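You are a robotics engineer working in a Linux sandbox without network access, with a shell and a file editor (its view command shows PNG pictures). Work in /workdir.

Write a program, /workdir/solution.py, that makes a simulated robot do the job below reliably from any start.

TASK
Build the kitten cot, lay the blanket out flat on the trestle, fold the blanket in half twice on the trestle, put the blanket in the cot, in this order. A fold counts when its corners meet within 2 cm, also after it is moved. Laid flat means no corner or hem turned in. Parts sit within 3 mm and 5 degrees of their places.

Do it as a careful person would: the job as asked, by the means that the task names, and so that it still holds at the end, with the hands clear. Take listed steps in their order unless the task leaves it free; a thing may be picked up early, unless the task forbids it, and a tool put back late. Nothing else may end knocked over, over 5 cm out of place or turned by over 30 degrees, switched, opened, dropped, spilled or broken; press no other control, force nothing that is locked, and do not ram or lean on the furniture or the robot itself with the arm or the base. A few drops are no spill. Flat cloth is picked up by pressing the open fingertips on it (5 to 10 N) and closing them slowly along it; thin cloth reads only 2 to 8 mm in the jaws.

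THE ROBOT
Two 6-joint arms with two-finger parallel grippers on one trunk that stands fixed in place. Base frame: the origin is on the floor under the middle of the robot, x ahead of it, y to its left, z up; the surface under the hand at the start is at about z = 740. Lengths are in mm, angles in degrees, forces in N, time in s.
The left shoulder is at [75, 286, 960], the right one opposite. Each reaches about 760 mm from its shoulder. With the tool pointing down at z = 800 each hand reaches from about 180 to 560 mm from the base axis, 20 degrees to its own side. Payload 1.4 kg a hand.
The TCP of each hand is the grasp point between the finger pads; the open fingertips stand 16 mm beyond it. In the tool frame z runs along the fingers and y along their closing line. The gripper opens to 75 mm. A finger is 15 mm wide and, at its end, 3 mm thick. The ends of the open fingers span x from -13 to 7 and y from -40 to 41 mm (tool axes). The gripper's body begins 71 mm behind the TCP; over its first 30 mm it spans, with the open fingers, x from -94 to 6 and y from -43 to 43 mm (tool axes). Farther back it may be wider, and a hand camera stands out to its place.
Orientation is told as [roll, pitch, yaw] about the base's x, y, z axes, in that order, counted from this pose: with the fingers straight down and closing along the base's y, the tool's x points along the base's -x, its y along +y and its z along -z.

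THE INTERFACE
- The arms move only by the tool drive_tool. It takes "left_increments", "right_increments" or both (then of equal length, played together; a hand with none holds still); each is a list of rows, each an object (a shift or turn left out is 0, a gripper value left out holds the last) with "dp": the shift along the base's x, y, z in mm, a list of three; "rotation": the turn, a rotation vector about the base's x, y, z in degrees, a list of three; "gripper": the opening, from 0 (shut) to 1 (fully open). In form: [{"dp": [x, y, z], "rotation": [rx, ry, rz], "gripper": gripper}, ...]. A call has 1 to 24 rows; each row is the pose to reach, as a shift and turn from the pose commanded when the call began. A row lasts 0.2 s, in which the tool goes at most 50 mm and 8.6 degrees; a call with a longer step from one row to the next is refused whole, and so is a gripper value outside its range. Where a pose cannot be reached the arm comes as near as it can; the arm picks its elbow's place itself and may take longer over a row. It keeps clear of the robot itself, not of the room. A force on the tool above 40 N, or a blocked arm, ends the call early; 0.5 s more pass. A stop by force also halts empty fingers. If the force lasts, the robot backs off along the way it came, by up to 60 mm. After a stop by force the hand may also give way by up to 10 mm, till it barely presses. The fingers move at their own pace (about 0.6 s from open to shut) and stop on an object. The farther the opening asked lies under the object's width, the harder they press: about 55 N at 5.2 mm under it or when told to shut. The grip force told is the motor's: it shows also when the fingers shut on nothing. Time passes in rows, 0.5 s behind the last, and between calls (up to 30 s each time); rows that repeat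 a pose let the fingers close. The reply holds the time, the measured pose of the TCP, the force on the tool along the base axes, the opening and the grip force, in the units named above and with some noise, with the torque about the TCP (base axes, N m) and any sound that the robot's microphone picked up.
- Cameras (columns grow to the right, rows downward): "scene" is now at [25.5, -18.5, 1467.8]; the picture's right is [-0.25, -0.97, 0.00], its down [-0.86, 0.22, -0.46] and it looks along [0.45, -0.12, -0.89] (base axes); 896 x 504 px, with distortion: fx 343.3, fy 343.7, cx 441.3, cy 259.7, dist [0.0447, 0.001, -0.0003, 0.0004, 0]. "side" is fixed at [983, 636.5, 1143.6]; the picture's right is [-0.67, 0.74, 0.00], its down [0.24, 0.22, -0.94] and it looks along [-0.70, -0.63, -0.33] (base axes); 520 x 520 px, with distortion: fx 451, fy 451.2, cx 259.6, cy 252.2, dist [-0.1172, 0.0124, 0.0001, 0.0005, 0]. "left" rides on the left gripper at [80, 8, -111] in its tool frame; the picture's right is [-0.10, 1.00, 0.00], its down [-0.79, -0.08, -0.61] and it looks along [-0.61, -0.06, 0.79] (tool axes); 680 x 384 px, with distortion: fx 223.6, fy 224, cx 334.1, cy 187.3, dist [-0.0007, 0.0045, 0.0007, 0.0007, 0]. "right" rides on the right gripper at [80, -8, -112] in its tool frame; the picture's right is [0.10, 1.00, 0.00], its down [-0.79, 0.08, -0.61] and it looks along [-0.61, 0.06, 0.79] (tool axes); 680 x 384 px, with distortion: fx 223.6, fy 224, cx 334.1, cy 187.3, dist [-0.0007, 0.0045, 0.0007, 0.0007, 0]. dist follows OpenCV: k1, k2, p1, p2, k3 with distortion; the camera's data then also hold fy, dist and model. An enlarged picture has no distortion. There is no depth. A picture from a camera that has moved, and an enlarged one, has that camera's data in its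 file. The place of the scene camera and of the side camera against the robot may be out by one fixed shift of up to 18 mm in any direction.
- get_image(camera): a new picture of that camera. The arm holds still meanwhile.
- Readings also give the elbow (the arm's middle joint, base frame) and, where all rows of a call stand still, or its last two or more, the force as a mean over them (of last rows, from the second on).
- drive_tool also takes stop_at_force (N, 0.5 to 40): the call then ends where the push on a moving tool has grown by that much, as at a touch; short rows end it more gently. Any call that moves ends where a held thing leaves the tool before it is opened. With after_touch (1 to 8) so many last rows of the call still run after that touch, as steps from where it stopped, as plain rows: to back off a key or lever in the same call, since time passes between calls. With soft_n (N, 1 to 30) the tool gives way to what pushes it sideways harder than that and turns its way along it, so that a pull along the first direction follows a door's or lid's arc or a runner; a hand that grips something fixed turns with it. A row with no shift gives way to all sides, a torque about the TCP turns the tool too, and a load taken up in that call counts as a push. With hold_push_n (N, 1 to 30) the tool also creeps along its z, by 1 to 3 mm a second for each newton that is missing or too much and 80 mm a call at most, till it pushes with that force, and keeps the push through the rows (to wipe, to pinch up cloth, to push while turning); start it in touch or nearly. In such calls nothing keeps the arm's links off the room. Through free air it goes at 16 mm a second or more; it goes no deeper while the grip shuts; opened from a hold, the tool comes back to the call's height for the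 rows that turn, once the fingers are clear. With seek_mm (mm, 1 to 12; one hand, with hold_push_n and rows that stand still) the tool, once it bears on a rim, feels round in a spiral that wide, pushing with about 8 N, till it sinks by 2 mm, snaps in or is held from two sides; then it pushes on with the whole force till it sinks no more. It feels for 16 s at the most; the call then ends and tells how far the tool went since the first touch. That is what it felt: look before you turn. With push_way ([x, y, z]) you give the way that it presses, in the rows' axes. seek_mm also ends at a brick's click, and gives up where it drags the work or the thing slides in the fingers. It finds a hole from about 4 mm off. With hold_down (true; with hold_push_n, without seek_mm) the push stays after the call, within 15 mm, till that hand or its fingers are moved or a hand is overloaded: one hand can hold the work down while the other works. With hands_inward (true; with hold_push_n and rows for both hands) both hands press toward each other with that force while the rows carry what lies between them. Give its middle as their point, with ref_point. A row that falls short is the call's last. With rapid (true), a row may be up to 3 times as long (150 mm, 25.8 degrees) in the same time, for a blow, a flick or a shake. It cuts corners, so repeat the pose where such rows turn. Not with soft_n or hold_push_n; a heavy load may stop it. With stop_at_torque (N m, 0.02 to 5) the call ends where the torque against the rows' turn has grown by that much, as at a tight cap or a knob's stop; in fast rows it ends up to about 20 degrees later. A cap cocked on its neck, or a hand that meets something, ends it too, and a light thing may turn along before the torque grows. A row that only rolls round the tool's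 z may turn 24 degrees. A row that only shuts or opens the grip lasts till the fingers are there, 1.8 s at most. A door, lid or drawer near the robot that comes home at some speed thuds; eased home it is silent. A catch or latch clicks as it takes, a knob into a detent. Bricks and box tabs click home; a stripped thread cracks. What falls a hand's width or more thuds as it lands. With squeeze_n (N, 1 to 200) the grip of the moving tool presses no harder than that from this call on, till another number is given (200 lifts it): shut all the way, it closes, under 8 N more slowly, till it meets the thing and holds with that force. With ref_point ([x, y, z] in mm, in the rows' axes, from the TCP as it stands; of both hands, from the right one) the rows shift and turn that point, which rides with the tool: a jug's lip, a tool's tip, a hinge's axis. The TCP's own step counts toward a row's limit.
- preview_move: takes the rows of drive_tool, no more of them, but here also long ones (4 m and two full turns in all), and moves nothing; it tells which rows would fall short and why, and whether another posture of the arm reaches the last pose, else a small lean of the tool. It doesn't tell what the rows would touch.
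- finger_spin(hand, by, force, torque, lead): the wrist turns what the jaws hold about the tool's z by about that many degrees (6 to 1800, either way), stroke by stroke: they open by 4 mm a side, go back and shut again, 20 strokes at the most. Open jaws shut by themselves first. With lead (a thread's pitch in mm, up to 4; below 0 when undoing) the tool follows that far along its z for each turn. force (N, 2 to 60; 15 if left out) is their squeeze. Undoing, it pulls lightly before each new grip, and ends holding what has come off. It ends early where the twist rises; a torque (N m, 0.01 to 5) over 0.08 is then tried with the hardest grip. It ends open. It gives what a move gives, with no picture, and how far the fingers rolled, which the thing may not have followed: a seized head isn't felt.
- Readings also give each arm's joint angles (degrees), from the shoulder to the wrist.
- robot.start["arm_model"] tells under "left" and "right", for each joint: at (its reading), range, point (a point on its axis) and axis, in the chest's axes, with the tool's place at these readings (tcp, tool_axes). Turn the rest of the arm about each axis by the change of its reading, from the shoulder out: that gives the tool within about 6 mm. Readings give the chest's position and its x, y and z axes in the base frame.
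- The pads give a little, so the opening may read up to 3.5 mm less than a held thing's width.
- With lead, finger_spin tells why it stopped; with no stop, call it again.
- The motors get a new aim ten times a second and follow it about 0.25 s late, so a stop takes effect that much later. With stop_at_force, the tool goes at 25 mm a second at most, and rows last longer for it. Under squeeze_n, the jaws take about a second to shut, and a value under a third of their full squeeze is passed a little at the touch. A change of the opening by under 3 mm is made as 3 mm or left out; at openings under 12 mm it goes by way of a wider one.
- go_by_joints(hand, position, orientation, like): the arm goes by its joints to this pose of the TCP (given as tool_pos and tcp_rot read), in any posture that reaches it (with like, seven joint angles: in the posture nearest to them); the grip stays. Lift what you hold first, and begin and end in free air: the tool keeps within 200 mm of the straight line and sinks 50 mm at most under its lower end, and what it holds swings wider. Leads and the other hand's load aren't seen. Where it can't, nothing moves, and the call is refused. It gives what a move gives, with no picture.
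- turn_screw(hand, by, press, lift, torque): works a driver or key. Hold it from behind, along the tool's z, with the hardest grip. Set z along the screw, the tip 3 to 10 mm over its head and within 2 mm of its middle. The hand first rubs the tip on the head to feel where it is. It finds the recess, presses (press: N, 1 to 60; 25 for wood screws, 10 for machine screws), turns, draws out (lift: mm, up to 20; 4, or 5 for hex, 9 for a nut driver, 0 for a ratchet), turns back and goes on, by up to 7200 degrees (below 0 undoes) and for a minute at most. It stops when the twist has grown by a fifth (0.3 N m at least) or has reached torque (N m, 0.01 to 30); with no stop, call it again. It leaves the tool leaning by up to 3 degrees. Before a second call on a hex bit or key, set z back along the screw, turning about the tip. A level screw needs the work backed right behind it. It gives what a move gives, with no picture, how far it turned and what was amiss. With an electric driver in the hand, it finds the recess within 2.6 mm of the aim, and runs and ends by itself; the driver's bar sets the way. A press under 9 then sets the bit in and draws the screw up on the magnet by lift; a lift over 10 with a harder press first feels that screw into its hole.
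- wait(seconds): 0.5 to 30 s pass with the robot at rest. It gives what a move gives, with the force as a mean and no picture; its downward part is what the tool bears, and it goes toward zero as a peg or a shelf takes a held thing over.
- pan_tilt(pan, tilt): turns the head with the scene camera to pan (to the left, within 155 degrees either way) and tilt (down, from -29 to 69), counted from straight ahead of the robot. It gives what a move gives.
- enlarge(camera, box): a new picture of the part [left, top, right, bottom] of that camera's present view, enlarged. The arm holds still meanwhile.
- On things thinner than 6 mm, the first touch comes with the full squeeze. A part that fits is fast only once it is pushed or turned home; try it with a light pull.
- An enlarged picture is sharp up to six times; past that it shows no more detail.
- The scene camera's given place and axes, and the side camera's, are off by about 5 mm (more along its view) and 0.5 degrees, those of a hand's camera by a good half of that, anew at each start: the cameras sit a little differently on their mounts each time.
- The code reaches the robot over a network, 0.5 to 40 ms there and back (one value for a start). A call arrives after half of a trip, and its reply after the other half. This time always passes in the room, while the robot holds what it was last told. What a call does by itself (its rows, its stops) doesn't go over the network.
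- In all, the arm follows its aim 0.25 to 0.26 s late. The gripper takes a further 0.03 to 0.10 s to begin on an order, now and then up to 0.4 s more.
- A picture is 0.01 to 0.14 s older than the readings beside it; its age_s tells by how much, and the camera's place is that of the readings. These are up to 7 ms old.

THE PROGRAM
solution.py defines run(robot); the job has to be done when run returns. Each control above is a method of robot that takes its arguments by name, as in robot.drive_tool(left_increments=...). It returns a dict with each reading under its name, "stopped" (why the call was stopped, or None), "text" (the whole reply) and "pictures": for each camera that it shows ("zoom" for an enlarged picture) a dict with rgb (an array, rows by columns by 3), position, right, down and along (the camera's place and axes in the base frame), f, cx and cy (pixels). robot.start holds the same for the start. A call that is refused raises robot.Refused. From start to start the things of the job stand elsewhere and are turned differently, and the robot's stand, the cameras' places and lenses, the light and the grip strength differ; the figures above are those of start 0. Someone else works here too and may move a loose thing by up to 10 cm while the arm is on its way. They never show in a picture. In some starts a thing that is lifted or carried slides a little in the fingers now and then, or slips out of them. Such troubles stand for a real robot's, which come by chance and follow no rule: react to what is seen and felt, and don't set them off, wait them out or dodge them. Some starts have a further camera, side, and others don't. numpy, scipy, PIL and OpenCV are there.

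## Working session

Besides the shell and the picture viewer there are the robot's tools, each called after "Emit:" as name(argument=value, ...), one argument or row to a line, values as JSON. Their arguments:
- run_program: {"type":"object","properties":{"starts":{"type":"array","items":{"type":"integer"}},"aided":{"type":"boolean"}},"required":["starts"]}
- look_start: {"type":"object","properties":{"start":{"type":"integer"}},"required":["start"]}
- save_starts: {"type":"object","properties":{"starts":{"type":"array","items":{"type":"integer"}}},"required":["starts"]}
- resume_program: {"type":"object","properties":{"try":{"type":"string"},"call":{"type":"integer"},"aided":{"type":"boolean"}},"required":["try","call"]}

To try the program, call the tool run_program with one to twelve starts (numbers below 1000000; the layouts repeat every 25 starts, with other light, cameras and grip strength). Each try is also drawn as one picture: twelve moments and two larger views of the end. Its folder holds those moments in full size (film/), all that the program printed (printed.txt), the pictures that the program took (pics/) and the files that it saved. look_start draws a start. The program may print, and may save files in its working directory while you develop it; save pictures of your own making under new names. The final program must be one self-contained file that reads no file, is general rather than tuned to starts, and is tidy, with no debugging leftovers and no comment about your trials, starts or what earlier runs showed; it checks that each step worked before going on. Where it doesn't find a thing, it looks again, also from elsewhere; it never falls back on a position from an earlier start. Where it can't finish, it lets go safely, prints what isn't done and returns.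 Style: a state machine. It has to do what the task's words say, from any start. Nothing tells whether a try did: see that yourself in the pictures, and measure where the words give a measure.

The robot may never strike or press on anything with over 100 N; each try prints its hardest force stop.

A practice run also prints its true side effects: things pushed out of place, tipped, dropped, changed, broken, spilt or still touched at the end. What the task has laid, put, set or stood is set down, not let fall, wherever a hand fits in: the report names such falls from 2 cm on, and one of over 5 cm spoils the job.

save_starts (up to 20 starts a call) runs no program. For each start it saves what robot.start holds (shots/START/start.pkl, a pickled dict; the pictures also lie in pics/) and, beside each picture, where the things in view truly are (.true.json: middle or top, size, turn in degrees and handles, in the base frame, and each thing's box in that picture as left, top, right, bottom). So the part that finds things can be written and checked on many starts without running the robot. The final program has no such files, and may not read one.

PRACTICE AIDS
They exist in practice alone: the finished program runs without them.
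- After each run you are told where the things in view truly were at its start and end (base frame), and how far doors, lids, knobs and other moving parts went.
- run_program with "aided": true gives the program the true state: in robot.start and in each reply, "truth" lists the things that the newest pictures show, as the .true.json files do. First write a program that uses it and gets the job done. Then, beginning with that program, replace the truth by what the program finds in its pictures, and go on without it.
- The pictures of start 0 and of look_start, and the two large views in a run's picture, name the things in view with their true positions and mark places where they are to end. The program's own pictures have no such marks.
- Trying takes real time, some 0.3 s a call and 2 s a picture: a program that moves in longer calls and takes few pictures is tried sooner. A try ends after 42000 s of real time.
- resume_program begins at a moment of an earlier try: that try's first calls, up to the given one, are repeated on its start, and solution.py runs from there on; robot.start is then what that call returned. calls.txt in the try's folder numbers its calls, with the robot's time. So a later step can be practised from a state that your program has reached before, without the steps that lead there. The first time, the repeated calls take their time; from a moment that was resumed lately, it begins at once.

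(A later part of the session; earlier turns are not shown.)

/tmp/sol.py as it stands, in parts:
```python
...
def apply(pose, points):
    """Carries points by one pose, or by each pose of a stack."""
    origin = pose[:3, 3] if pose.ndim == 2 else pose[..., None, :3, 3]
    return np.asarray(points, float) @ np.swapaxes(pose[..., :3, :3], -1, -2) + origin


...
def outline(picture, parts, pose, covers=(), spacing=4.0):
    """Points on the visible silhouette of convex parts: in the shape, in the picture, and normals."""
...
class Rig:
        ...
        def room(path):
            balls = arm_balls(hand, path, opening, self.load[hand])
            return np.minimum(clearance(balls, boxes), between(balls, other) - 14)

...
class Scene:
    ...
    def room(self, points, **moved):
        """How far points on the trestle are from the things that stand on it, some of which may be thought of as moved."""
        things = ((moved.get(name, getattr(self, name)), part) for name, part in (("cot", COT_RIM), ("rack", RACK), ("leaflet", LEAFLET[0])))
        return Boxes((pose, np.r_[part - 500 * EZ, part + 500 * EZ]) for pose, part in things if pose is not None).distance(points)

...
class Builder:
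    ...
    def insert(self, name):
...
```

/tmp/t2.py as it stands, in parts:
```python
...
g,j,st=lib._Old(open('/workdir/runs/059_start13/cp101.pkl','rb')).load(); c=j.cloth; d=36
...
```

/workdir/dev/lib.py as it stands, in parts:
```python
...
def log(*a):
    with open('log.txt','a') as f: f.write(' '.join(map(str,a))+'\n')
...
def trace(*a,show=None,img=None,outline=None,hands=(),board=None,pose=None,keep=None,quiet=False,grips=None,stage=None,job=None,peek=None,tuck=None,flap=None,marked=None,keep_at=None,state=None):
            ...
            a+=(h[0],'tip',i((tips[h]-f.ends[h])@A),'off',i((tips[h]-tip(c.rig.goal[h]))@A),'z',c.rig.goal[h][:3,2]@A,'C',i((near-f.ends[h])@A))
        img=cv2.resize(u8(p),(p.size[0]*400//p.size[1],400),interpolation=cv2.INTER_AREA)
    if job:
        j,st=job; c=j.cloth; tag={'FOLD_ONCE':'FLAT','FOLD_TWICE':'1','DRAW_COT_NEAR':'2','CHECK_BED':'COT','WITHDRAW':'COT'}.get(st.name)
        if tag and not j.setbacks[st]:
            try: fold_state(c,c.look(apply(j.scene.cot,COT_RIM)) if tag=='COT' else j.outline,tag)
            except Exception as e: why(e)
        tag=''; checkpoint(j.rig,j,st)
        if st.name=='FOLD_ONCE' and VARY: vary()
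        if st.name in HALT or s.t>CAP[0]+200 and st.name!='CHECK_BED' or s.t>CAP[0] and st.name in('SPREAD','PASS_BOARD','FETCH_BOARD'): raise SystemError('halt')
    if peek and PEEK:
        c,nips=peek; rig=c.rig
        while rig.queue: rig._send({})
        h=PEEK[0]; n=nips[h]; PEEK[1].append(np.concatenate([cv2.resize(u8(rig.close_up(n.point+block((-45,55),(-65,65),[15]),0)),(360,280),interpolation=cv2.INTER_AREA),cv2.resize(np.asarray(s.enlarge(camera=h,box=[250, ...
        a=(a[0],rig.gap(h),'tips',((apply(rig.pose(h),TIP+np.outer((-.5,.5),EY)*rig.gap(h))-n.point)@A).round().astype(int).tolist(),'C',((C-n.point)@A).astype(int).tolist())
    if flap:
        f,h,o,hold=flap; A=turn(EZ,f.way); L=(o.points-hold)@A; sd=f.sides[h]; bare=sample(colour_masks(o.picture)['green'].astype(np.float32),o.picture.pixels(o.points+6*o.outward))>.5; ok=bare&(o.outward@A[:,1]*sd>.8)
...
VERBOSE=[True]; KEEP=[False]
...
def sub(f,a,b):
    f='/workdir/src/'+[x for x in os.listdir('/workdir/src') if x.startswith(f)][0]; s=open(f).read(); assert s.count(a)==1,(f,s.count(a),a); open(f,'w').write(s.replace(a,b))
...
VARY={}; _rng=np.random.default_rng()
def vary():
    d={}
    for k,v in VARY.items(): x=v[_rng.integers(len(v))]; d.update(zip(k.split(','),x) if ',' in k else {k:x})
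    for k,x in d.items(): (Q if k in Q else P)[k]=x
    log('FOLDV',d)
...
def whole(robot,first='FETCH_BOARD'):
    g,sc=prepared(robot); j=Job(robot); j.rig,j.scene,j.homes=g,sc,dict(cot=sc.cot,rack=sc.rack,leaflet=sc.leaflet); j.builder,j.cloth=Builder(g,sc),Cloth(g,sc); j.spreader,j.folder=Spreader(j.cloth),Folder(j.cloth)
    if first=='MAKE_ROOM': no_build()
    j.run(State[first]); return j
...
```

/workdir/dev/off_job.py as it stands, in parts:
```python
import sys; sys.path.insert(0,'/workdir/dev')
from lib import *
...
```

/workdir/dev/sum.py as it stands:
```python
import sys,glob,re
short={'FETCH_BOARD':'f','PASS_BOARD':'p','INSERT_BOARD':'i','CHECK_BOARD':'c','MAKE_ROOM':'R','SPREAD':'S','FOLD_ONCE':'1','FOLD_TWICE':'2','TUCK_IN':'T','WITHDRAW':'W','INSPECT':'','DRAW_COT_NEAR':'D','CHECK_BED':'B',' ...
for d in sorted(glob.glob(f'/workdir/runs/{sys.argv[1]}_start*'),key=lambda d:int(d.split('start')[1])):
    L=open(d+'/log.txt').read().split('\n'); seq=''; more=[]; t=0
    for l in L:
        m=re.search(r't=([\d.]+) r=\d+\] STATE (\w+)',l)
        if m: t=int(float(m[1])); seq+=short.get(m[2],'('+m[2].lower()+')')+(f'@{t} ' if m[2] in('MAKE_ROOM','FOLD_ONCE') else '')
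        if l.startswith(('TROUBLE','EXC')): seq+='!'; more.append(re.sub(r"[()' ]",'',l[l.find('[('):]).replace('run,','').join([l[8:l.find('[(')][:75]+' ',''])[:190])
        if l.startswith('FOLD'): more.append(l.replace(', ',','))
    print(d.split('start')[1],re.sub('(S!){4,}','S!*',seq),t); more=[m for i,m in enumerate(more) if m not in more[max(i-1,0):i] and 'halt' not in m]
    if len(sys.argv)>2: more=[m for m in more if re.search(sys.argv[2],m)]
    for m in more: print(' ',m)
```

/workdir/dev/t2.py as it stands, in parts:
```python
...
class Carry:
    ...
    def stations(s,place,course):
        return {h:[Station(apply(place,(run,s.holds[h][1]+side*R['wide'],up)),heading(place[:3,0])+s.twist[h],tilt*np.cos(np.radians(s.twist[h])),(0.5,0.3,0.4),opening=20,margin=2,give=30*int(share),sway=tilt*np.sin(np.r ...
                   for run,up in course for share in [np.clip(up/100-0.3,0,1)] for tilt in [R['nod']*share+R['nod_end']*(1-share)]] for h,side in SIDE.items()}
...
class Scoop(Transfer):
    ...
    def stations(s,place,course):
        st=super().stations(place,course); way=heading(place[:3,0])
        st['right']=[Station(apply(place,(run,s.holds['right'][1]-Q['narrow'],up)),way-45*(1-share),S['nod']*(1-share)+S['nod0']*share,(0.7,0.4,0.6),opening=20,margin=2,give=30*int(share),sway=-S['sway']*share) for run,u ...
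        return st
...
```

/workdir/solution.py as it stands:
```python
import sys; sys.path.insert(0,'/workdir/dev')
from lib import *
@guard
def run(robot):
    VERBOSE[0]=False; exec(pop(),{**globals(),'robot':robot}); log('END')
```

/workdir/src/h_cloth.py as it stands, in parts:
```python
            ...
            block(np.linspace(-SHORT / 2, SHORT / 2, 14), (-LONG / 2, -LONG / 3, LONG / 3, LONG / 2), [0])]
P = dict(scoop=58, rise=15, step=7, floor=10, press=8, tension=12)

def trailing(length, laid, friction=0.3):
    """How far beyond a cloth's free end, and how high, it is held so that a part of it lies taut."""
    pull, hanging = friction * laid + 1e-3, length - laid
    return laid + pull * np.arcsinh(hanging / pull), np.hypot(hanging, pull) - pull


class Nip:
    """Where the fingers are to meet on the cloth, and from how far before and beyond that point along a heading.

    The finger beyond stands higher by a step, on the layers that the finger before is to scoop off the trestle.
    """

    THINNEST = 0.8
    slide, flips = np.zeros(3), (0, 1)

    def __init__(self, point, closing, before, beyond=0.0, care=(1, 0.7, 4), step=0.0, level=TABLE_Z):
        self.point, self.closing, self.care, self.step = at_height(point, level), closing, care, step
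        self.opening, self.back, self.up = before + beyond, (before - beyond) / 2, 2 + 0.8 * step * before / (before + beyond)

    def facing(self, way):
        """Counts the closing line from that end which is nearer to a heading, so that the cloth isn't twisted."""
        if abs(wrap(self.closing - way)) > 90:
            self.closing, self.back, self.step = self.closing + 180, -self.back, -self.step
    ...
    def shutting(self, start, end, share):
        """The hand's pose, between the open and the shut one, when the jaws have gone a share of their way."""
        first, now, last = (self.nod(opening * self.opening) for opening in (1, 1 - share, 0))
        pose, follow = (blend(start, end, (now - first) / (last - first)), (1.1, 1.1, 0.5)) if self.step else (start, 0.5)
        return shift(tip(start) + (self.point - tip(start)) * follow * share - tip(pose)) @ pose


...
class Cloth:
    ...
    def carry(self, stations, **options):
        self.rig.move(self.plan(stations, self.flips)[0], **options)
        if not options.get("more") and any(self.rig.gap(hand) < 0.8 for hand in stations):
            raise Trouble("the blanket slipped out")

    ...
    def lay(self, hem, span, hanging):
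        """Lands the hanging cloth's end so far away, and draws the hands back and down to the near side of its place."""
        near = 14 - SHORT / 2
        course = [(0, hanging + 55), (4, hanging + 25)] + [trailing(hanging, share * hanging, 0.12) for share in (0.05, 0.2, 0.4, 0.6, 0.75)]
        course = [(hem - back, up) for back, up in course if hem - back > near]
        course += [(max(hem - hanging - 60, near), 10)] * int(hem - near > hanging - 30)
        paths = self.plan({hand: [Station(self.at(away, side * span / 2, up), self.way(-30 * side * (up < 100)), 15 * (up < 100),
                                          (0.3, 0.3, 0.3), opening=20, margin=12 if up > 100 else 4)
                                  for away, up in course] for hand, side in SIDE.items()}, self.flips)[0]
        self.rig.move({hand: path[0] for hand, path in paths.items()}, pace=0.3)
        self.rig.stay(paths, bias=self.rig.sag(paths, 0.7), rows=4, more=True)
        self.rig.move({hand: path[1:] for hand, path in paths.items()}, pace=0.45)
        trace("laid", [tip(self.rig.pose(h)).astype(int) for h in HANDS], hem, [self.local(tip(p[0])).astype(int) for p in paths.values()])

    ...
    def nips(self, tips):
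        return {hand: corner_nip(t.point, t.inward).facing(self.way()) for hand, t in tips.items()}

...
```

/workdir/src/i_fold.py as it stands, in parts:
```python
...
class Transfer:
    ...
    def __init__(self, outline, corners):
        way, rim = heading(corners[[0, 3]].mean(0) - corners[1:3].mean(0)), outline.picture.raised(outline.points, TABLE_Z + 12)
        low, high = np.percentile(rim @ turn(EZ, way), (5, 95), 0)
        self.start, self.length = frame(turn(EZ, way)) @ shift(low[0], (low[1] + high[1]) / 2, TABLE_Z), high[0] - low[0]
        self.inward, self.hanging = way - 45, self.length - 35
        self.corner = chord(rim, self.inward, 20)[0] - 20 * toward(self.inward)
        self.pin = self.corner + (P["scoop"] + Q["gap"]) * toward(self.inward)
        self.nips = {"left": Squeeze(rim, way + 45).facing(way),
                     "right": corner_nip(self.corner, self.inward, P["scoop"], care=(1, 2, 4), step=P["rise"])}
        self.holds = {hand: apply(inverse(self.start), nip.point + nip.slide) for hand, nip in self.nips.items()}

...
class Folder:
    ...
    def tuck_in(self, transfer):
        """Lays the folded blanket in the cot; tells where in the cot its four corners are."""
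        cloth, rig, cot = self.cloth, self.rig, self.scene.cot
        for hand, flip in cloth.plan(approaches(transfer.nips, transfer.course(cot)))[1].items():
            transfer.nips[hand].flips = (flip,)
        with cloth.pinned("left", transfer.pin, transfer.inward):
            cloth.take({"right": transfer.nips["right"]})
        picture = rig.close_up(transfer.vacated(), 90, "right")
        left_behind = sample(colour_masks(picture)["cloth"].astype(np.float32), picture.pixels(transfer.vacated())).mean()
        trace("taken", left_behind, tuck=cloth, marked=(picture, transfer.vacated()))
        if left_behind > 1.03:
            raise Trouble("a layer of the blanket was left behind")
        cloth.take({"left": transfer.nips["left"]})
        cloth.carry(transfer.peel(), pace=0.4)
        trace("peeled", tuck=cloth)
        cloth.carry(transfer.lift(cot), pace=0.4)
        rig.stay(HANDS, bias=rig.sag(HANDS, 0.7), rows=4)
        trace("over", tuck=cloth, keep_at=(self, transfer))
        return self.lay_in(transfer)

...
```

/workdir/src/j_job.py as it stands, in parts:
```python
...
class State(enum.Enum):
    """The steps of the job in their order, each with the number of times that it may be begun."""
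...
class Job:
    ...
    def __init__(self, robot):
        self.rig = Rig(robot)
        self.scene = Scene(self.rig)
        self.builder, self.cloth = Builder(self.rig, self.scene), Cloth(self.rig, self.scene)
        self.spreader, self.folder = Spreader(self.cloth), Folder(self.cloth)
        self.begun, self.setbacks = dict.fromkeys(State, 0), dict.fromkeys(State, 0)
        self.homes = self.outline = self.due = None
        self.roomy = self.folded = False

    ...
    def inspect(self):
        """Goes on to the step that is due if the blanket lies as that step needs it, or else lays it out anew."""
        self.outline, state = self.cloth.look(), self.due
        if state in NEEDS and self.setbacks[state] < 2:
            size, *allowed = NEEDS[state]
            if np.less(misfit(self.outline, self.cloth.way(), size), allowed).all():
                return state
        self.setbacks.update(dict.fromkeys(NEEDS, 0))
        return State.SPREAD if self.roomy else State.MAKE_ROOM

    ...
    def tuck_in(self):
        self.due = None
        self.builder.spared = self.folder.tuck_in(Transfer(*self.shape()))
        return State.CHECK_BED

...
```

```bash
cd /workdir; cp -r src bak/src_q; cat > /tmp/e.py <<'E'
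import sys; sys.path.insert(0,'/workdir/dev')
from lib import *
sub('h','course = [(0, hanging + 55), (4, hanging + 25)] + [trailing(hanging, share * hanging, 0.12) for share in (0.05, 0.2, 0.4, 0.6, 0.75)]',
 'course = [(0, hanging + 45)] + [np.add(trailing(hanging, share * hanging, 0.12), (P["slant"], 0)) for share in (0.05, 0.2, 0.4, 0.6, 0.75)]')
sub('h','P = dict(scoop=58,','P = dict(slant=20, follow=1.1, scoop=61,')
sub('h','''    slide, flips = np.zeros(3), (0, 1)
''','''    slide, flips, follow = np.zeros(3), (0, 1), 1.1
''')
sub('h','(1.1, 1.1, 0.5)) if self.step','(self.follow, self.follow, 0.5)) if self.step')
sub('i','''        self.holds = {hand: apply(''','''        self.nips["right"].follow = P["follow"]
        self.holds = {hand: apply(''')
sub('i','''        if left_behind > 1.03:
''','''        if left_behind > 0.15:
            cloth.carry({"right": transfer.stations(transfer.start, [(Q["short"], Q["low"])])["right"]}, pace=0.4)
''')
sub('j','''        self.due = None
        self.builder.spared''','''        self.builder.spared''')
sub('j','if state in NEEDS and self.setbacks[state] < 2:','if state in NEEDS and self.setbacks[state] < 2 + (state is State.TUCK_IN) and self.scene.room(self.outline.points.mean(0)) > 60:')
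s=open('dev/lib.py').read()
s=s.replace("if st.name=='FOLD_ONCE' and VARY: vary()","if st.name in VARY: vary(VARY[st.name])").replace("def vary():","def vary(VARY):")
open('dev/lib.py','w').write(s)
E
python3 /tmp/e.py
cat > dev/sol_loop.py <<'E'
import sys; sys.path.insert(0,'/workdir/dev')
from lib import *
@guard
def run(robot):
    VERBOSE[0]=False; CAP[0]=650; VARY.update(SPREAD={'slant':[10,30]},TUCK_IN={'follow':[1.1,1.35]})
    Job.tidy_up=lambda j:State.INSPECT
    whole(robot,'MAKE_ROOM'); log('END')
E
cp dev/sol_loop.py solution.py; ls dev/cache; B=1 timeout 500 python3 dev/off_job.py 098 DRAW_COT_NEAR 12 14 2>&1 | cut -c1-150 | tail -30
```

```text
0.pkl
1.pkl
10.pkl
11.pkl
12.pkl
13.pkl
14.pkl
15.pkl
16.pkl
18.pkl
19.pkl
2.pkl
21.pkl
24.pkl
3.pkl
4.pkl
5.pkl
6.pkl
7.pkl
8.pkl
9.pkl
12 DRAW_COT_NEAR 102
  over 44.969352612818625
  plan 4 0.4 ('l', 0, [418, 35, 839], [0.4, -0.5, -0.8], [0, 0, 0, 0], [70, 70, 70, 66])
  cot [ 450.5 -299.6] 0.24252174923194103 6.03978425618645 212.39795643745094 {'left': array([ 39.3, -98.1,   0. ]), 'right': array([42.7, 90.5,  0. ]
  plan 7 24.4 ('l', 0, [520, -198, 802], [0.9, -0.0, -0.5], [0, 0, 0, 0, -15, 0, 0], [59, 58, 57, 61, 88, 98, 99]) ('r', 0, [521, -386, 790], [0.3, 0.
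  plan 4 0.4 ('l', 0, [385, 10, 840], [0.4, -0.5, -0.8], [0, 0, 0, 0], [74, 74, 74, 72])
  plan 3 8.3 ('r', 0, [455, -76, 743], [-0.3, 0.5, -0.8], [0, 10, 10], [10, 22, 27])
  plan 3 1.8 ('l', 0, [486, 131, 742], [0.1, 0.1, -1.0], [0, 0, 0], [59, 58, 57])
  plan 1 1.0 ('l', 0, [412, 128, 849], [0.2, 0.1, -1.0], [0], [62]) ('r', 0, [386, -58, 850], [-0.3, 0.3, -0.9], [0], [43])
  plan 4 7.0 ('l', 0, [313, -199, 1000], [0.3, -0.5, -0.8], [0, 0, -15, -15], [63, 66, 84, 88]) ('r', 0, [314, -387, 1000], [0.2, 0.1, -1.0], [0, 0, -
  plan 5 7.5 ('l', 0, [520, -198, 802], [0.9, -0.0, -0.5], [-15, 0, 0, 0, 0], [88, 97, 98, 95, 99]) ('r', 0, [521, -386, 790], [0.2, 0.4, -0.9], [-15,
  plan 3 0.6 ('r', 0, [527, -393, 900], [0.3, 0.3, -0.9], [15, 0, 0], [74, 58, 57])
14 DRAW_COT_NEAR 342
  over 44.5528563532248
  plan 4 0.4 ('l', 0, [385, 20, 840], [0.4, -0.4, -0.8], [0, 0, 0, 0], [82, 82, 82, 81])
  cot [ 396.6 -307.8] -0.05009061675665396 3.8751568155000102 216.98715827565553 {'left': array([ 33.5, -96.6,   0. ]), 'right': array([63.4, 84.2,  0
  plan 7 19.5 ('l', 1, [469, -208, 801], [0.2, -0.7, -0.7], [0, 0, 0, 0, -15, 15, 30], [-104, -103, -103, -92, -84, -65, -57]) ('r', 0, [469, -389, 79
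  plan 4 0.4 ('l', 1, [354, -3, 840], [0.4, -0.4, -0.8], [0, 0, 0, 0], [-81, -81, -81, -80])
  plan 3 5.5 ('r', 0, [436, -79, 743], [-0.3, 0.5, -0.8], [0, 0, 0], [19, 22, 27])
  plan 3 1.1 ('l', 1, [457, 123, 742], [0.0, 0.0, -1.0], [0, 0, 0], [-104, -103, -103])
  plan 1 1.3 ('l', 1, [381, 110, 850], [0.0, 0.0, -1.0], [0], [-95]) ('r', 0, [388, -70, 850], [-0.3, 0.6, -0.7], [0], [54])
  plan 4 6.8 ('l', 1, [258, -208, 1004], [-0.1, -0.7, -0.7], [0, 0, -15, -15], [-92, -92, -90, -84]) ('r', 0, [258, -388, 1004], [0.2, -0.0, -1.0], [0
  plan 5 5.0 ('l', 1, [469, -208, 801], [0.2, -0.7, -0.7], [0, 0, 0, 15, 30], [-71, -75, -79, -66, -57]) ('r', 0, [469, -389, 790], [0.2, 0.4, -0.9], 
  plan 3 0.5 ('r', 0, [475, -395, 900], [0.3, 0.3, -0.9], [0, 0, 0], [60, 60, 59])
```

```bash
cd /workdir; sed -i "s/CAP\[0\]=650/CAP[0]=880/; s/whole(robot,'MAKE_ROOM')/whole(robot)/" dev/sol_loop.py; cp dev/sol_loop.py solution.py
```

```text
(no output)
```

Emit:
run_program(
  starts=[103,104,106,108,116,117,118,119,120,121,122,124],
  aided=true,
)

```text
start 103: the program ran to its end; ended at 888 s after 463 calls; force stops 0; side effects: none; picture: runs/121_start103/film.png
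truly, at the start (base frame, mm): headboard middle [54.0, 610.0, 820.0], turned 55.0 degrees; footboard middle [95.0, 582.0, 781.0], turned 55.0 degrees; blanket middle [456.0, 299.0, 764.0], its own corners [[376.0, 302.0, 744.0], [440.0, 431.0, 755.0], [455.0, 276.0, 803.0], [408.0, 129.0, 743.0]], 23% lying open; trestle top [481.0, 410.0, 740.0], turned -45.0 degrees; cot top [675.0, 11.0, 768.0], turned -45.0 degrees; board rack middle [75.0, 596.0, 753.0], turned 55.0 degrees
truly, at the end (base frame, mm): headboard middle [891.0, 140.0, 843.0], turned -36.0 degrees; footboard middle [691.0, -139.0, 803.0], turned -36.0 degrees; blanket middle [470.0, 281.0, 758.0], its own corners [[426.0, 297.0, 743.0], [506.0, 272.0, 743.0], [556.0, 144.0, 743.0], [358.0, 375.0, 743.0]], 28% lying open; trestle top [481.0, 410.0, 740.0], turned -45.0 degrees; cot top [791.0, 0.0, 768.0], turned -36.0 degrees; cot leaflet middle [611.0, 564.0, 873.0], turned -50.0 degrees; board rack middle [77.0, 594.0, 753.0], turned 56.0 degrees

start 104: the program ran to its end; ended at 935 s after 514 calls; force stops 0; side effects: none; picture: runs/121_start104/film.png
truly, at the start (base frame, mm): headboard middle [493.0, 247.0, 820.0], turned -26.0 degrees; footboard middle [471.0, 202.0, 781.0], turned -26.0 degrees; blanket middle [419.0, -7.0, 761.0], its own corners [[394.0, 79.0, 743.0], [541.0, 69.0, 753.0], [489.0, -196.0, 743.0], [244.0, -32.0, 743.0]], 30% lying open; trestle top [580.0, -50.0, 740.0], turned -90.0 degrees; cot top [435.0, -470.0, 768.0], turned -90.0 degrees; kitten cot middle [435.0, -470.0, 782.0], turned -90.0 degrees; board rack middle [482.0, 224.0, 753.0], turned -26.0 degrees
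truly, at the end (base frame, mm): headboard middle [602.0, -489.0, 843.0], turned -91.0 degrees; footboard middle [257.0, -479.0, 803.0], turned -91.0 degrees; blanket middle [315.0, -43.0, 760.0], its own corners [[423.0, -150.0, 743.0], [316.0, -298.0, 743.0], [411.0, 117.0, 743.0], [344.0, 90.0, 743.0]], 26% lying open; trestle top [580.0, -50.0, 740.0], turned -90.0 degrees; cot top [430.0, -484.0, 768.0], turned -91.0 degrees; kitten cot middle [430.0, -484.0, 782.0], turned -91.0 degrees; board rack middle [479.0, 430.0, 753.0], turned -25.0 degrees

start 106: the program ran to its end; ended at 914 s after 450 calls; force stops 0; side effects: none; picture: runs/121_start106/film.png
truly, at the start (base frame, mm): headboard middle [177.0, 576.0, 820.0], turned 63.0 degrees; footboard middle [221.0, 554.0, 781.0], turned 63.0 degrees; blanket middle [398.0, 297.0, 765.0], its own corners [[327.0, 335.0, 743.0], [440.0, 432.0, 743.0], [369.0, 291.0, 801.0], [271.0, 157.0, 743.0]], 22% lying open; trestle top [516.0, 375.0, 740.0], turned -45.0 degrees; cot top [711.0, -25.0, 768.0], turned -45.0 degrees; board rack middle [199.0, 565.0, 753.0], turned 63.0 degrees
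truly, at the end (base frame, mm): headboard middle [939.0, 97.0, 843.0], turned -38.0 degrees; footboard middle [726.0, -173.0, 803.0], turned -38.0 degrees; blanket middle [562.0, 192.0, 756.0], its own corners [[574.0, 89.0, 743.0], [373.0, 258.0, 776.0], [499.0, 300.0, 743.0], [761.0, 142.0, 743.0]], 34% lying open; trestle top [516.0, 375.0, 740.0], turned -45.0 degrees; cot top [833.0, -38.0, 768.0], turned -38.0 degrees; cot leaflet middle [667.0, 531.0, 873.0], turned -35.0 degrees; kitten cot middle [833.0, -38.0, 782.0], turned -38.0 degrees; board rack middle [200.0, 565.0, 753.0], turned 63.0 degrees

start 108: the program ran to its end; ended at 915 s after 469 calls; force stops 0; side effects: none; picture: runs/121_start108/film.png
truly, at the start (base frame, mm): headboard middle [212.0, 636.0, 820.0], turned 16.0 degrees; footboard middle [226.0, 588.0, 781.0], turned 16.0 degrees; blanket middle [431.0, 316.0, 764.0], its own corners [[363.0, 369.0, 744.0], [430.0, 450.0, 755.0], [425.0, 296.0, 790.0], [357.0, 157.0, 743.0]], 23% lying open; trestle top [516.0, 375.0, 740.0], turned -45.0 degrees; cot top [711.0, -25.0, 768.0], turned -45.0 degrees; board rack middle [219.0, 612.0, 753.0], turned 16.0 degrees
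truly, at the end (base frame, mm): headboard middle [932.0, 67.0, 843.0], turned -42.0 degrees; footboard middle [701.0, -187.0, 803.0], turned -42.0 degrees; blanket middle [479.0, 293.0, 760.0], its own corners [[680.0, 185.0, 747.0], [560.0, 338.0, 756.0], [449.0, 299.0, 780.0], [531.0, 129.0, 763.0]], 24% lying open; cot top [817.0, -60.0, 768.0], turned -42.0 degrees; cot leaflet middle [542.0, 695.0, 873.0], turned -44.0 degrees; board rack middle [221.0, 604.0, 753.0], turned 16.0 degrees

start 116: the program ran to its end; ended at 1050 s after 612 calls; force stops 0; side effects: none; picture: runs/121_start116/film.png
truly, at the start (base frame, mm): headboard middle [420.0, 360.0, 820.0], turned -15.0 degrees; footboard middle [408.0, 312.0, 781.0], turned -15.0 degrees; blanket middle [416.0, 75.0, 765.0], its own corners [[394.0, 155.0, 743.0], [506.0, 173.0, 753.0], [376.0, 68.0, 774.0], [251.0, 5.0, 743.0]], 22% lying open; trestle top [580.0, 50.0, 740.0], turned -90.0 degrees; cot top [435.0, -370.0, 768.0], turned -90.0 degrees; board rack middle [414.0, 336.0, 753.0], turned -15.0 degrees; kitten cot middle [435.0, -370.0, 782.0], turned -90.0 degrees
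truly, at the end (base frame, mm): headboard middle [586.0, -460.0, 843.0], turned -89.0 degrees; footboard middle [243.0, -467.0, 803.0], turned -89.0 degrees; blanket middle [417.0, -459.0, 781.0], its own corners [[524.0, -558.0, 776.0], [523.0, -555.0, 771.0], [533.0, -547.0, 790.0], [522.0, -575.0, 777.0]], 25% lying open; trestle top [580.0, 50.0, 740.0], turned -90.0 degrees; cot top [414.0, -465.0, 768.0], turned -89.0 degrees; kitten cot middle [414.0, -465.0, 782.0], turned -89.0 degrees; cot leaflet middle [789.0, 23.0, 873.0], turned -90.0 degrees; board rack middle [416.0, 425.0, 753.0], turned -14.0 degrees

start 117: the program ran to its end; ended at 1060 s after 587 calls; force stops 0; side effects: none; picture: runs/121_start117/film.png
truly, at the start (base frame, mm): headboard middle [430.0, 384.0, 820.0], turned 30.0 degrees; footboard middle [455.0, 341.0, 781.0], turned 30.0 degrees; blanket middle [491.0, 43.0, 765.0], its own corners [[442.0, 108.0, 746.0], [574.0, 143.0, 754.0], [469.0, 25.0, 795.0], [330.0, -32.0, 743.0]], 21% lying open; trestle top [580.0, 50.0, 740.0], turned -90.0 degrees; cot top [435.0, -370.0, 768.0], turned -90.0 degrees; board rack middle [443.0, 362.0, 753.0], turned 30.0 degrees; kitten cot middle [435.0, -370.0, 782.0], turned -90.0 degrees
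truly, at the end (base frame, mm): headboard middle [608.0, -472.0, 843.0], turned -90.0 degrees; footboard middle [264.0, -471.0, 803.0], turned -90.0 degrees; blanket middle [435.0, -473.0, 781.0], its own corners [[528.0, -597.0, 780.0], [545.0, -573.0, 791.0], [544.0, -577.0, 771.0], [520.0, -593.0, 771.0]], 26% lying open; trestle top [580.0, 50.0, 740.0], turned -90.0 degrees; cot top [436.0, -472.0, 768.0], turned -90.0 degrees; kitten cot middle [436.0, -472.0, 782.0], turned -90.0 degrees; cot leaflet middle [726.0, 240.0, 873.0], turned -92.0 degrees

start 118: the program ran to its end; ended at 1080 s after 611 calls; force stops 0; side effects: none; picture: runs/121_start118/film.png
truly, at the start (base frame, mm): headboard middle [534.0, 410.0, 820.0], turned -5.0 degrees; footboard middle [529.0, 360.0, 781.0], turned -5.0 degrees; blanket middle [435.0, -99.0, 764.0], its own corners [[366.0, -48.0, 747.0], [493.0, 24.0, 754.0], [411.0, -156.0, 803.0], [278.0, -197.0, 743.0]], 23% lying open; trestle top [580.0, -50.0, 740.0], turned -90.0 degrees; cot top [435.0, -470.0, 768.0], turned -90.0 degrees; board rack middle [532.0, 385.0, 753.0], turned -5.0 degrees; kitten cot middle [435.0, -470.0, 782.0], turned -90.0 degrees
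truly, at the end (base frame, mm): headboard middle [610.0, -465.0, 843.0], turned -90.0 degrees; footboard middle [267.0, -466.0, 803.0], turned -90.0 degrees; blanket middle [436.0, -465.0, 780.0], its own corners [[535.0, -572.0, 771.0], [539.0, -577.0, 776.0], [542.0, -592.0, 785.0], [543.0, -550.0, 796.0]], 25% lying open; trestle top [580.0, -50.0, 740.0], turned -90.0 degrees; cot top [439.0, -466.0, 768.0], turned -90.0 degrees; cot leaflet middle [765.0, -63.0, 873.0], turned -90.0 degrees; kitten cot middle [439.0, -466.0, 782.0], turned -90.0 degrees; board rack middle [531.0, 384.0, 753.0], turned -5.0 degrees

start 119: the program ran to its end; ended at 1095 s after 604 calls; force stops 0; side effects: none; picture: runs/121_start119/film.png
truly, at the start (base frame, mm): headboard middle [404.0, 193.0, 820.0], turned -30.0 degrees; footboard middle [379.0, 150.0, 781.0], turned -30.0 degrees; blanket middle [399.0, -301.0, 765.0], its own corners [[341.0, -238.0, 743.0], [469.0, -193.0, 751.0], [357.0, -332.0, 790.0], [229.0, -377.0, 746.0]], 21% lying open; trestle top [580.0, -250.0, 740.0], turned -90.0 degrees; cot top [435.0, -670.0, 768.0], turned -90.0 degrees; board rack middle [392.0, 171.0, 753.0], turned -30.0 degrees; kitten cot middle [435.0, -670.0, 782.0], turned -90.0 degrees
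truly, at the end (base frame, mm): headboard middle [580.0, -317.0, 843.0], turned -91.0 degrees; footboard middle [236.0, -315.0, 803.0], turned -90.0 degrees; blanket middle [382.0, 28.0, 752.0], its own corners [[439.0, -98.0, 743.0], [457.0, -101.0, 743.0], [449.0, -127.0, 749.0], [455.0, -103.0, 764.0]], 26% lying open; trestle top [580.0, -250.0, 740.0], turned -90.0 degrees; cot top [408.0, -315.0, 768.0], turned -90.0 degrees; kitten cot middle [408.0, -315.0, 782.0], turned -90.0 degrees; board rack middle [401.0, 382.0, 753.0], turned -1.0 degrees

start 120: the program ran to its end; ended at 982 s after 583 calls; force stops 0; side effects: none; picture: runs/121_start120/film.png
truly, at the start (base frame, mm): headboard middle [459.0, 240.0, 820.0], turned -1.0 degrees; footboard middle [459.0, 190.0, 781.0], turned -1.0 degrees; blanket middle [468.0, -118.0, 764.0], its own corners [[424.0, -38.0, 761.0], [531.0, -1.0, 754.0], [441.0, -159.0, 811.0], [295.0, -192.0, 743.0]], 24% lying open; trestle top [630.0, -100.0, 740.0], turned -90.0 degrees; cot top [485.0, -520.0, 768.0], turned -90.0 degrees; board rack middle [459.0, 215.0, 753.0], turned -1.0 degrees; kitten cot middle [485.0, -520.0, 782.0], turned -90.0 degrees
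truly, at the end (base frame, mm): headboard middle [658.0, -532.0, 843.0], turned -92.0 degrees; footboard middle [314.0, -517.0, 803.0], turned -93.0 degrees; blanket middle [456.0, -4.0, 745.0], its own corners [[661.0, -250.0, 745.0], [266.0, -235.0, 748.0], [403.0, 223.0, 749.0], [589.0, 259.0, 743.0]], 84% lying open; trestle top [630.0, -100.0, 740.0], turned -90.0 degrees; cot top [486.0, -525.0, 768.0], turned -92.0 degrees; board rack middle [466.0, 393.0, 753.0], turned -1.0 degrees; kitten cot middle [486.0, -525.0, 782.0], turned -92.0 degrees

start 121: the program ran to its end; ended at 945 s after 526 calls; force stops 0; side effects: none; picture: runs/121_start121/film.png
truly, at the start (base frame, mm): headboard middle [464.0, 150.0, 820.0], turned -9.0 degrees; footboard middle [457.0, 100.0, 781.0], turned -9.0 degrees; blanket middle [431.0, -139.0, 764.0], its own corners [[373.0, -85.0, 743.0], [509.0, -31.0, 755.0], [413.0, -156.0, 803.0], [275.0, -239.0, 743.0]], 22% lying open; trestle top [580.0, -150.0, 740.0], turned -90.0 degrees; cot top [435.0, -570.0, 768.0], turned -90.0 degrees; board rack middle [460.0, 125.0, 753.0], turned -9.0 degrees; kitten cot middle [435.0, -570.0, 782.0], turned -90.0 degrees
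truly, at the end (base frame, mm): headboard middle [605.0, -556.0, 843.0], turned -88.0 degrees; footboard middle [261.0, -568.0, 803.0], turned -88.0 degrees; blanket middle [426.0, -545.0, 783.0], its own corners [[404.0, -452.0, 771.0], [538.0, -653.0, 773.0], [534.0, -683.0, 774.0], [550.0, -642.0, 790.0]], 25% lying open; trestle top [580.0, -150.0, 740.0], turned -90.0 degrees; cot top [433.0, -563.0, 768.0], turned -88.0 degrees; kitten cot middle [433.0, -563.0, 782.0], turned -88.0 degrees; cot leaflet middle [807.0, 0.0, 873.0], turned -86.0 degrees; board rack middle [464.0, 406.0, 753.0], turned -9.0 degrees

start 122: the program ran to its end; ended at 881 s after 951 calls; force stops 0; side effects: kb foot is still touched; picture: runs/121_start122/film.png
truly, at the start (base frame, mm): headboard middle [476.0, 365.0, 820.0], turned 3.0 degrees; footboard middle [479.0, 315.0, 781.0], turned 3.0 degrees; blanket middle [464.0, 49.0, 764.0], its own corners [[435.0, 126.0, 743.0], [582.0, 124.0, 749.0], [436.0, 60.0, 787.0], [286.0, 17.0, 745.0]], 21% lying open; trestle top [580.0, 50.0, 740.0], turned -90.0 degrees; cot top [435.0, -370.0, 768.0], turned -90.0 degrees; board rack middle [478.0, 340.0, 753.0], turned 3.0 degrees; kitten cot middle [435.0, -370.0, 782.0], turned -90.0 degrees
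truly, at the end (base frame, mm): headboard middle [650.0, -317.0, 843.0], turned -61.0 degrees; footboard middle [397.0, -537.0, 853.0], turned -61.0 degrees; blanket middle [464.0, 49.0, 764.0], its own corners [[435.0, 126.0, 743.0], [582.0, 124.0, 749.0], [436.0, 60.0, 787.0], [286.0, 17.0, 745.0]], 21% lying open; trestle top [580.0, 50.0, 740.0], turned -90.0 degrees; cot top [500.0, -402.0, 768.0], turned -61.0 degrees; kitten cot middle [500.0, -402.0, 782.0], turned -61.0 degrees

start 124: the program ran to its end; ended at 882 s after 519 calls; force stops 0; side effects: none; picture: runs/121_start124/film.png
truly, at the start (base frame, mm): headboard middle [373.0, 252.0, 820.0], turned -11.0 degrees; footboard middle [363.0, 203.0, 781.0], turned -11.0 degrees; blanket middle [362.0, -143.0, 764.0], its own corners [[302.0, -91.0, 744.0], [434.0, -32.0, 754.0], [351.0, -159.0, 811.0], [207.0, -238.0, 743.0]], 22% lying open; trestle top [530.0, -100.0, 740.0], turned -90.0 degrees; cot top [385.0, -520.0, 768.0], turned -90.0 degrees; board rack middle [368.0, 227.0, 753.0], turned -11.0 degrees; kitten cot middle [385.0, -520.0, 782.0], turned -90.0 degrees; cot leaflet middle [670.0, -17.0, 873.0], turned -77.0 degrees
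truly, at the end (base frame, mm): headboard middle [583.0, -558.0, 843.0], turned -98.0 degrees; footboard middle [243.0, -509.0, 803.0], turned -98.0 degrees; blanket middle [373.0, -18.0, 745.0], its own corners [[266.0, -287.0, 747.0], [531.0, -266.0, 743.0], [487.0, 242.0, 743.0], [268.0, 222.0, 749.0]], 80% lying open; trestle top [530.0, -100.0, 740.0], turned -90.0 degrees; cot top [412.0, -533.0, 768.0], turned -98.0 degrees; board rack middle [370.0, 411.0, 753.0], turned -12.0 degrees; kitten cot middle [412.0, -533.0, 782.0], turned -98.0 degrees
```

```bash
cd /workdir; python3 dev/sum.py 121 '^(?!FOLDV|FOLD0)' | cut -c1-170
```

```text
103 fpppicfp!ppicR@316 S!*! 886
  the other hand missed the footboard  [pass_board,105,pass_on,350]
  no long edge of the blanket was found  [spread,160,spread,392,lay_out,385]
  no corner of the blanket is within reach  [spread,160,spread,392,take_by_the_tail,340]
  no corner of the blanket is within reach  [spread,160,spread,392,take_by_the_tail,340]
  stopped in row 14 (left hand): the held thing left the tool; the commanded  [spread,160,spread,392,take_by_the_tail,333,trail,305,move,159,play,119,_send,144]
  no corner of the blanket is within reach  [spread,160,spread,392,take_by_the_tail,340]
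104 fppicfppicR@257 SSSSS1@559 2DDTBUR@726 S!! 933
  FOLD1 [203 514 201 521] A [14,-2,17] B [3,2,9]
  FOLD2 [214 293 214 257] [5,5,8] [36,14,3] [8,17,19] max 39
  FOLD2 [214 288 213 257] [4,5,8] [35,16,5] [6,17,19] max 38
  FOLDCOT [228 271 206 274] [0,7,36] [32,12,31] [-4,25,49] max 37
  no corner of the blanket is within reach  [spread,160,spread,392,lay_out,384,trade,366]
106 fpppicfppicR@283 S!*! 910
  no corner of the blanket is within reach  [spread,160,spread,392,take_by_the_tail,340]
  no corner of the blanket is within reach  [spread,160,spread,392,lay_out,384,trade,366]
  no corner of the blanket is within reach  [spread,160,spread,392,take_by_the_tail,340]
  no corner of the blanket is within reach  [spread,160,spread,392,take_by_the_tail,340]
  no corner of the blanket is within reach  [spread,160,spread,392,take_by_the_tail,340]
  no corner of the blanket is within reach  [spread,160,spread,392,take_by_the_tail,340]
  no corner of the blanket is within reach  [spread,160,spread,392,take_by_the_tail,340]
  no corner of the blanket is within reach  [spread,160,spread,392,lay_out,384,trade,366]
108 fpicfpicR@188 S!*! 911
  no long edge of the blanket was found  [spread,160,spread,392,lay_out,385]
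  no corner of the blanket is within reach  [spread,160,spread,392,take_by_the_tail,340]
  no corner of the blanket is within reach  [spread,160,spread,392,take_by_the_tail,340]
  no corner of the blanket is within reach  [spread,160,spread,392,take_by_the_tail,340]
  a move was refused: row 9 steps farther than a row can; nothing moved  [spread,160,spread,392,lay_out,380,lay,222,move,159,play,119,_send,144]
  no corner of the blanket is within reach  [spread,160,spread,392,take_by_the_tail,340]
  no corner of the blanket is within reach  [spread,160,spread,392,take_by_the_tail,340]
116 fppicfppicR@280 SS1@472 2DDT!TBUR@697 S1@842 2DDTBUR@1022 ! 1049
  FOLD1 [196 516 199 519] A [8,-9,9] B [7,1,9]
  FOLD2 [210 284 212 234] [5,1,9] [30,-4,5] [12,-6,23] max 30
  FOLD2 [208 283 211 237] [5,1,9] [30,-2,6] [10,-5,23] max 30
  a layer of the blanket was left behind  [tuck_in,188,tuck_in,246]
  FOLDCOT [194 232 233 271] [107,40,31] [136,35,31] [96,42,43] max 140
  FOLD1 [199 522 198 523] A [14,-11,24] B [2,2,9]
  FOLD2 [214 281 215 253] [1,1,9] [24,-2,3] [7,4,22] max 24
  FOLD2 [212 273 213 256] [1,1,9] [23,1,3] [7,4,22] max 23
  FOLDCOT [222 267 203 284] [2,1,36] [20,-3,37] [-7,12,50] max 30
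117 fppicfppicR@242 S!S!SSSSSSSS1@843 2DDTBUR@1032 ! 1059
  no corner of the blanket is within reach  [spread,160,spread,392,lay_out,384,trade,366]
  no corner of the blanket is within reach  [spread,160,spread,392,lay_out,384,trade,366]
  FOLD1 [196 528 198 520] A [16,-13,18] B [8,-7,8]
  FOLD2 [212 264 214 258] [4,-9,9] [5,-1,15] [2,0,27] max 9
  FOLD2 [208 262 215 258] [6,-8,9] [7,-4,15] [4,-3,28] max 9
  FOLDCOT [222 250 204 269] [14,-26,31] [18,-17,40] [-5,1,51] max 32
118 fp!picfppicR@270 SSSS1@507 2DDTBUR@675 SSS1@887 2DDTBUR@1052 ! 1079
  a pose was out of reach  [pass_board,105,pass_on,352,release,134,move,159,play,119,_send,144]
  FOLD1 [198 521 197 523] A [10,-7,16] B [3,7,8]
  FOLD2 [214 282 218 258] [2,6,8] [22,6,8] [2,16,20] max 23
  FOLD2 [213 275 216 260] [2,6,8] [21,7,8] [0,15,21] max 23
  FOLDCOT [196 264 214 276] [234,140,31] [259,138,35] [218,162,43] max 293
  FOLD1 [201 527 199 520] A [10,-8,9] B [5,0,16]
  FOLD2 [208 278 218 248] [3,2,9] [14,4,30] [-6,-1,31] max 20
  FOLD2 [201 274 215 252] [3,2,9] [13,3,31] [-6,-3,31] max 20
  FOLDCOT [220 273 201 257] [5,4,36] [20,4,45] [-21,10,56] max 42
119 fppicfppicR@255 SSSSSSS1@593 2DDTBUR@788 S1@971 2DD! 1064
  FOLD1 [199 518 198 525] A [7,-4,9] B [-2,-2,22]
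  FOLD2 [211 277 218 254] [1,4,9] [19,12,18] [-1,14,21] max 21
  FOLD2 [210 270 215 257] [1,3,10] [17,12,19] [-2,11,22] max 21
  FOLDCOT [225 264 208 276] [0,8,38] [14,13,48] [-14,26,49] max 30
  FOLD1 [207 521 198 521] A [5,-7,9] B [0,17,12]
  FOLD2 [214 281 218 256] [0,19,3] [27,17,8] [5,20,24] max 31
  FOLD2 [209 277 216 255] [0,18,3] [27,15,9] [2,17,24] max 30
120 fppicfppi!pppicR@371 SS1@549 2DDTBUR@734 S!S!S! 979
  the footboard does not go into the posts  [insert_board,109,insert,444]
  FOLD1 [190 521 198 521] A [12,-14,9] B [-4,1,19]
  FOLD2 [202 260 213 252] [-4,0,18] [0,-16,16] [-8,-3,23] max 16
  FOLD2 [191 257 209 255] [-2,-1,18] [2,-16,16] [-10,-6,23] max 16
  FOLDCOT [217 252 206 269] [-5,4,43] [3,-23,46] [-17,-4,51] max 27
  a pose was out of reach  [spread,160,spread,392,take_by_the_tail,333,trail,304,plan,130,make_way,168,rest,143,travel,223,play,119,_send,144]
  no corner of the blanket is within reach  [spread,160,spread,392,lay_out,384,trade,366]
121 fpicfpicR@211 SSSS1@435 2DDTBUR@615 S1@744 2DDTBUR@916 ! 944
  FOLD1 [197 523 199 524] A [8,-9,16] B [-3,10,10]
  FOLD2 [206 283 215 258] [-2,11,9] [27,0,3] [5,2,26] max 30
  FOLD2 [202 279 213 259] [-3,10,9] [26,0,3] [3,2,28] max 30
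  FOLDCOT [208 251 239 265] [205,135,31] [237,123,31] [201,131,50] max 266
  FOLD1 [205 521 198 524] A [7,-10,10] B [0,0,23]
  FOLD2 [215 296 211 230] [-1,5,9] [34,3,4] [6,10,24] max 34
  FOLD2 [223 297 211 233] [0,5,9] [36,2,4] [6,12,26] max 35
  FOLDCOT [201 260 204 259] [222,101,33] [251,92,34] [214,113,50] max 267
122 fppicfppi!pi!pi!pi!pi!pi!pi!pi!pi!! 814
  the footboard does not go into the posts  [insert_board,109,insert,444]
124 fppicfppi!picR@320 SS1@487 !1@491 !SSSSSSSSSSS! 879
  the footboard does not go into the posts  [insert_board,109,insert,444]
  the blanket is out of reach  [fold_once,164,fold_once,222,fold,204,take,155,pinch,161,plan,127]
```

```bash
cd /workdir; python3 dev/sum.py 098 'FOLD[12]' | grep FOLD | sed -E 's/\[[0-9 ]+\] //' | paste - - | cut -c1-120 | head -16; cat > dev/chain.py <<'E'
# per cycle: fold 1, fold-2 nip, stage, fold 2, tuck
import sys,glob,re
for d in sorted(glob.glob(f'/workdir/runs/{sys.argv[1]}_start*'),key=lambda d:int(d.split('start')[1])):
    for part in re.split(r'STATE ',open(d+'/log.txt').read()):
        if re.match(sys.argv[2],part):
            print('==',d.split('start')[1])
            for l in part.split('\n'):
                if re.search(sys.argv[3],l): print('  ',re.sub(r'\s+',' ',re.sub(r'^\[[^]]*\] |array|_\w+\.jpg|[()\']','',l)).replace(', ',',').replace('[ ','[')[:210])
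E
python3 dev/chain.py 121 FOLD_TWICE '\] pinched' | paste - -
```

```text
  FOLD1 A [24,-7,19] B [13,-10,21]	  FOLD1 A [20,-2,9] B [13,-10,36]
  FOLD2 [13,-2,11] [-4,2,28] [1,-14,26] max 17	  FOLD1 A [18,-5,9] B [13,-18,24]
  FOLD2 [10,-12,9] [12,9,15] [-2,-6,27] max 21	  FOLD1 A [17,-2,9] B [16,-6,9]
  FOLD2 [13,-6,9] [11,5,21] [8,-10,32] max 15	  FOLD1 A [14,-3,18] B [7,-1,24]
  FOLD2 [5,4,15] [3,10,21] [-7,-3,25] max 16	  FOLD1 A [23,4,18] B [8,-7,14]
  FOLD2 [7,-5,12] [10,3,18] [1,-26,21] max 30	  FOLD1 A [23,-19,20] B [6,-12,20]
  FOLD2 [7,-10,13] [3,-12,17] [-4,-14,36] max 14	  FOLD1 A [17,4,17] B [1,3,10]
  FOLD2 [0,4,9] [9,10,13] [-8,-19,20] max 33	  FOLD1 A [22,-2,11] B [11,-11,25]
  FOLD2 [7,-7,22] [-6,7,27] [-10,-17,44] max 25	  FOLD1 A [23,-2,25] B [9,6,13]
  FOLD2 [7,5,6] [15,12,11] [-8,-7,23] max 30	  FOLD1 A [14,-2,11] B [10,-10,3]
  FOLD2 [8,-8,5] [5,-3,18] [-8,-20,32] max 21	  FOLD1 A [20,-9,14] B [9,-6,7]
  FOLD2 [6,-7,8] [8,-10,13] [-6,-14,38] max 15	  FOLD1 A [26,-12,9] B [12,-21,11]
  FOLD2 [8,-21,8] [5,-9,26] [1,-21,42] max 22	  FOLD1 A [20,-7,9] B [15,-12,11]
  FOLD2 [6,-15,12] [-3,-3,17] [-9,-13,34] max 16	  FOLD1 A [24,-11,9] B [8,-8,14]
  FOLD2 [4,-6,8] [-12,-3,24] [-13,-12,27] max 18	
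== 104	   pinched [l,3.8,[-3,0,40],r,4.8,[-10,5,40]] CORNER [[-2,6,4],[-8,14,16]] CORNER [[112,103,4]] d049
== 116	   pinched [l,7.1,[-5,1,38],r,4.4,[-12,5,35]] CORNER [[2,4,0],[-5,12,15]] CORNER [[108,98,3]] d042
== 116	   pinched [l,3.9,[-5,0,38],r,4.1,[-12,7,38]] CORNER [[3,9,1],[-5,13,21]] CORNER [[114,93,1]] d078
== 117	   pinched [l,3.9,[-3,1,39],r,6.3,[-10,6,36]] CORNER [[-1,16,0],[-1,17,3]] CORNER [[114,107,3]] d070
== 118	   pinched [l,4.0,[-3,0,39],r,6.5,[-12,5,37]] CORNER [[-6,0,4],[-11,2,17]] CORNER [[106,104,6]] d046
== 118	   pinched [l,5.8,[-4,0,40],r,6.8,[-12,7,35]] CORNER [[-3,0,0],[-6,0,8]] CORNER [[104,103,4]] d085
== 119	   pinched [l,5.6,[-5,0,40],r,6.6,[-12,5,37]] CORNER [[-5,1,0],[-8,0,6]] CORNER [[108,101,2]] d055
== 119	   pinched [l,5.9,[-7,0,39],r,4.5,[-12,5,36]] CORNER [[-5,1,-1],[-10,5,13]] CORNER [[104,103,1]] d092
== 120	   pinched [l,3.2,[-5,0,37],r,7.2,[-10,8,38]] CORNER [[-2,6,-4],[-6,7,0]] CORNER [[103,107,-5]] d057
== 121	   pinched [l,5.5,[-5,0,40],r,6.6,[-13,5,37]] CORNER [[-4,4,-1],[-5,4,6]] CORNER [[109,105,1]] d042
== 121	   pinched [l,5.9,[-4,0,39],r,4.7,[-11,8,40]] CORNER [[-5,5,4],[-6,3,10]] CORNER [[108,107,9],[110,106,3]] d075
```

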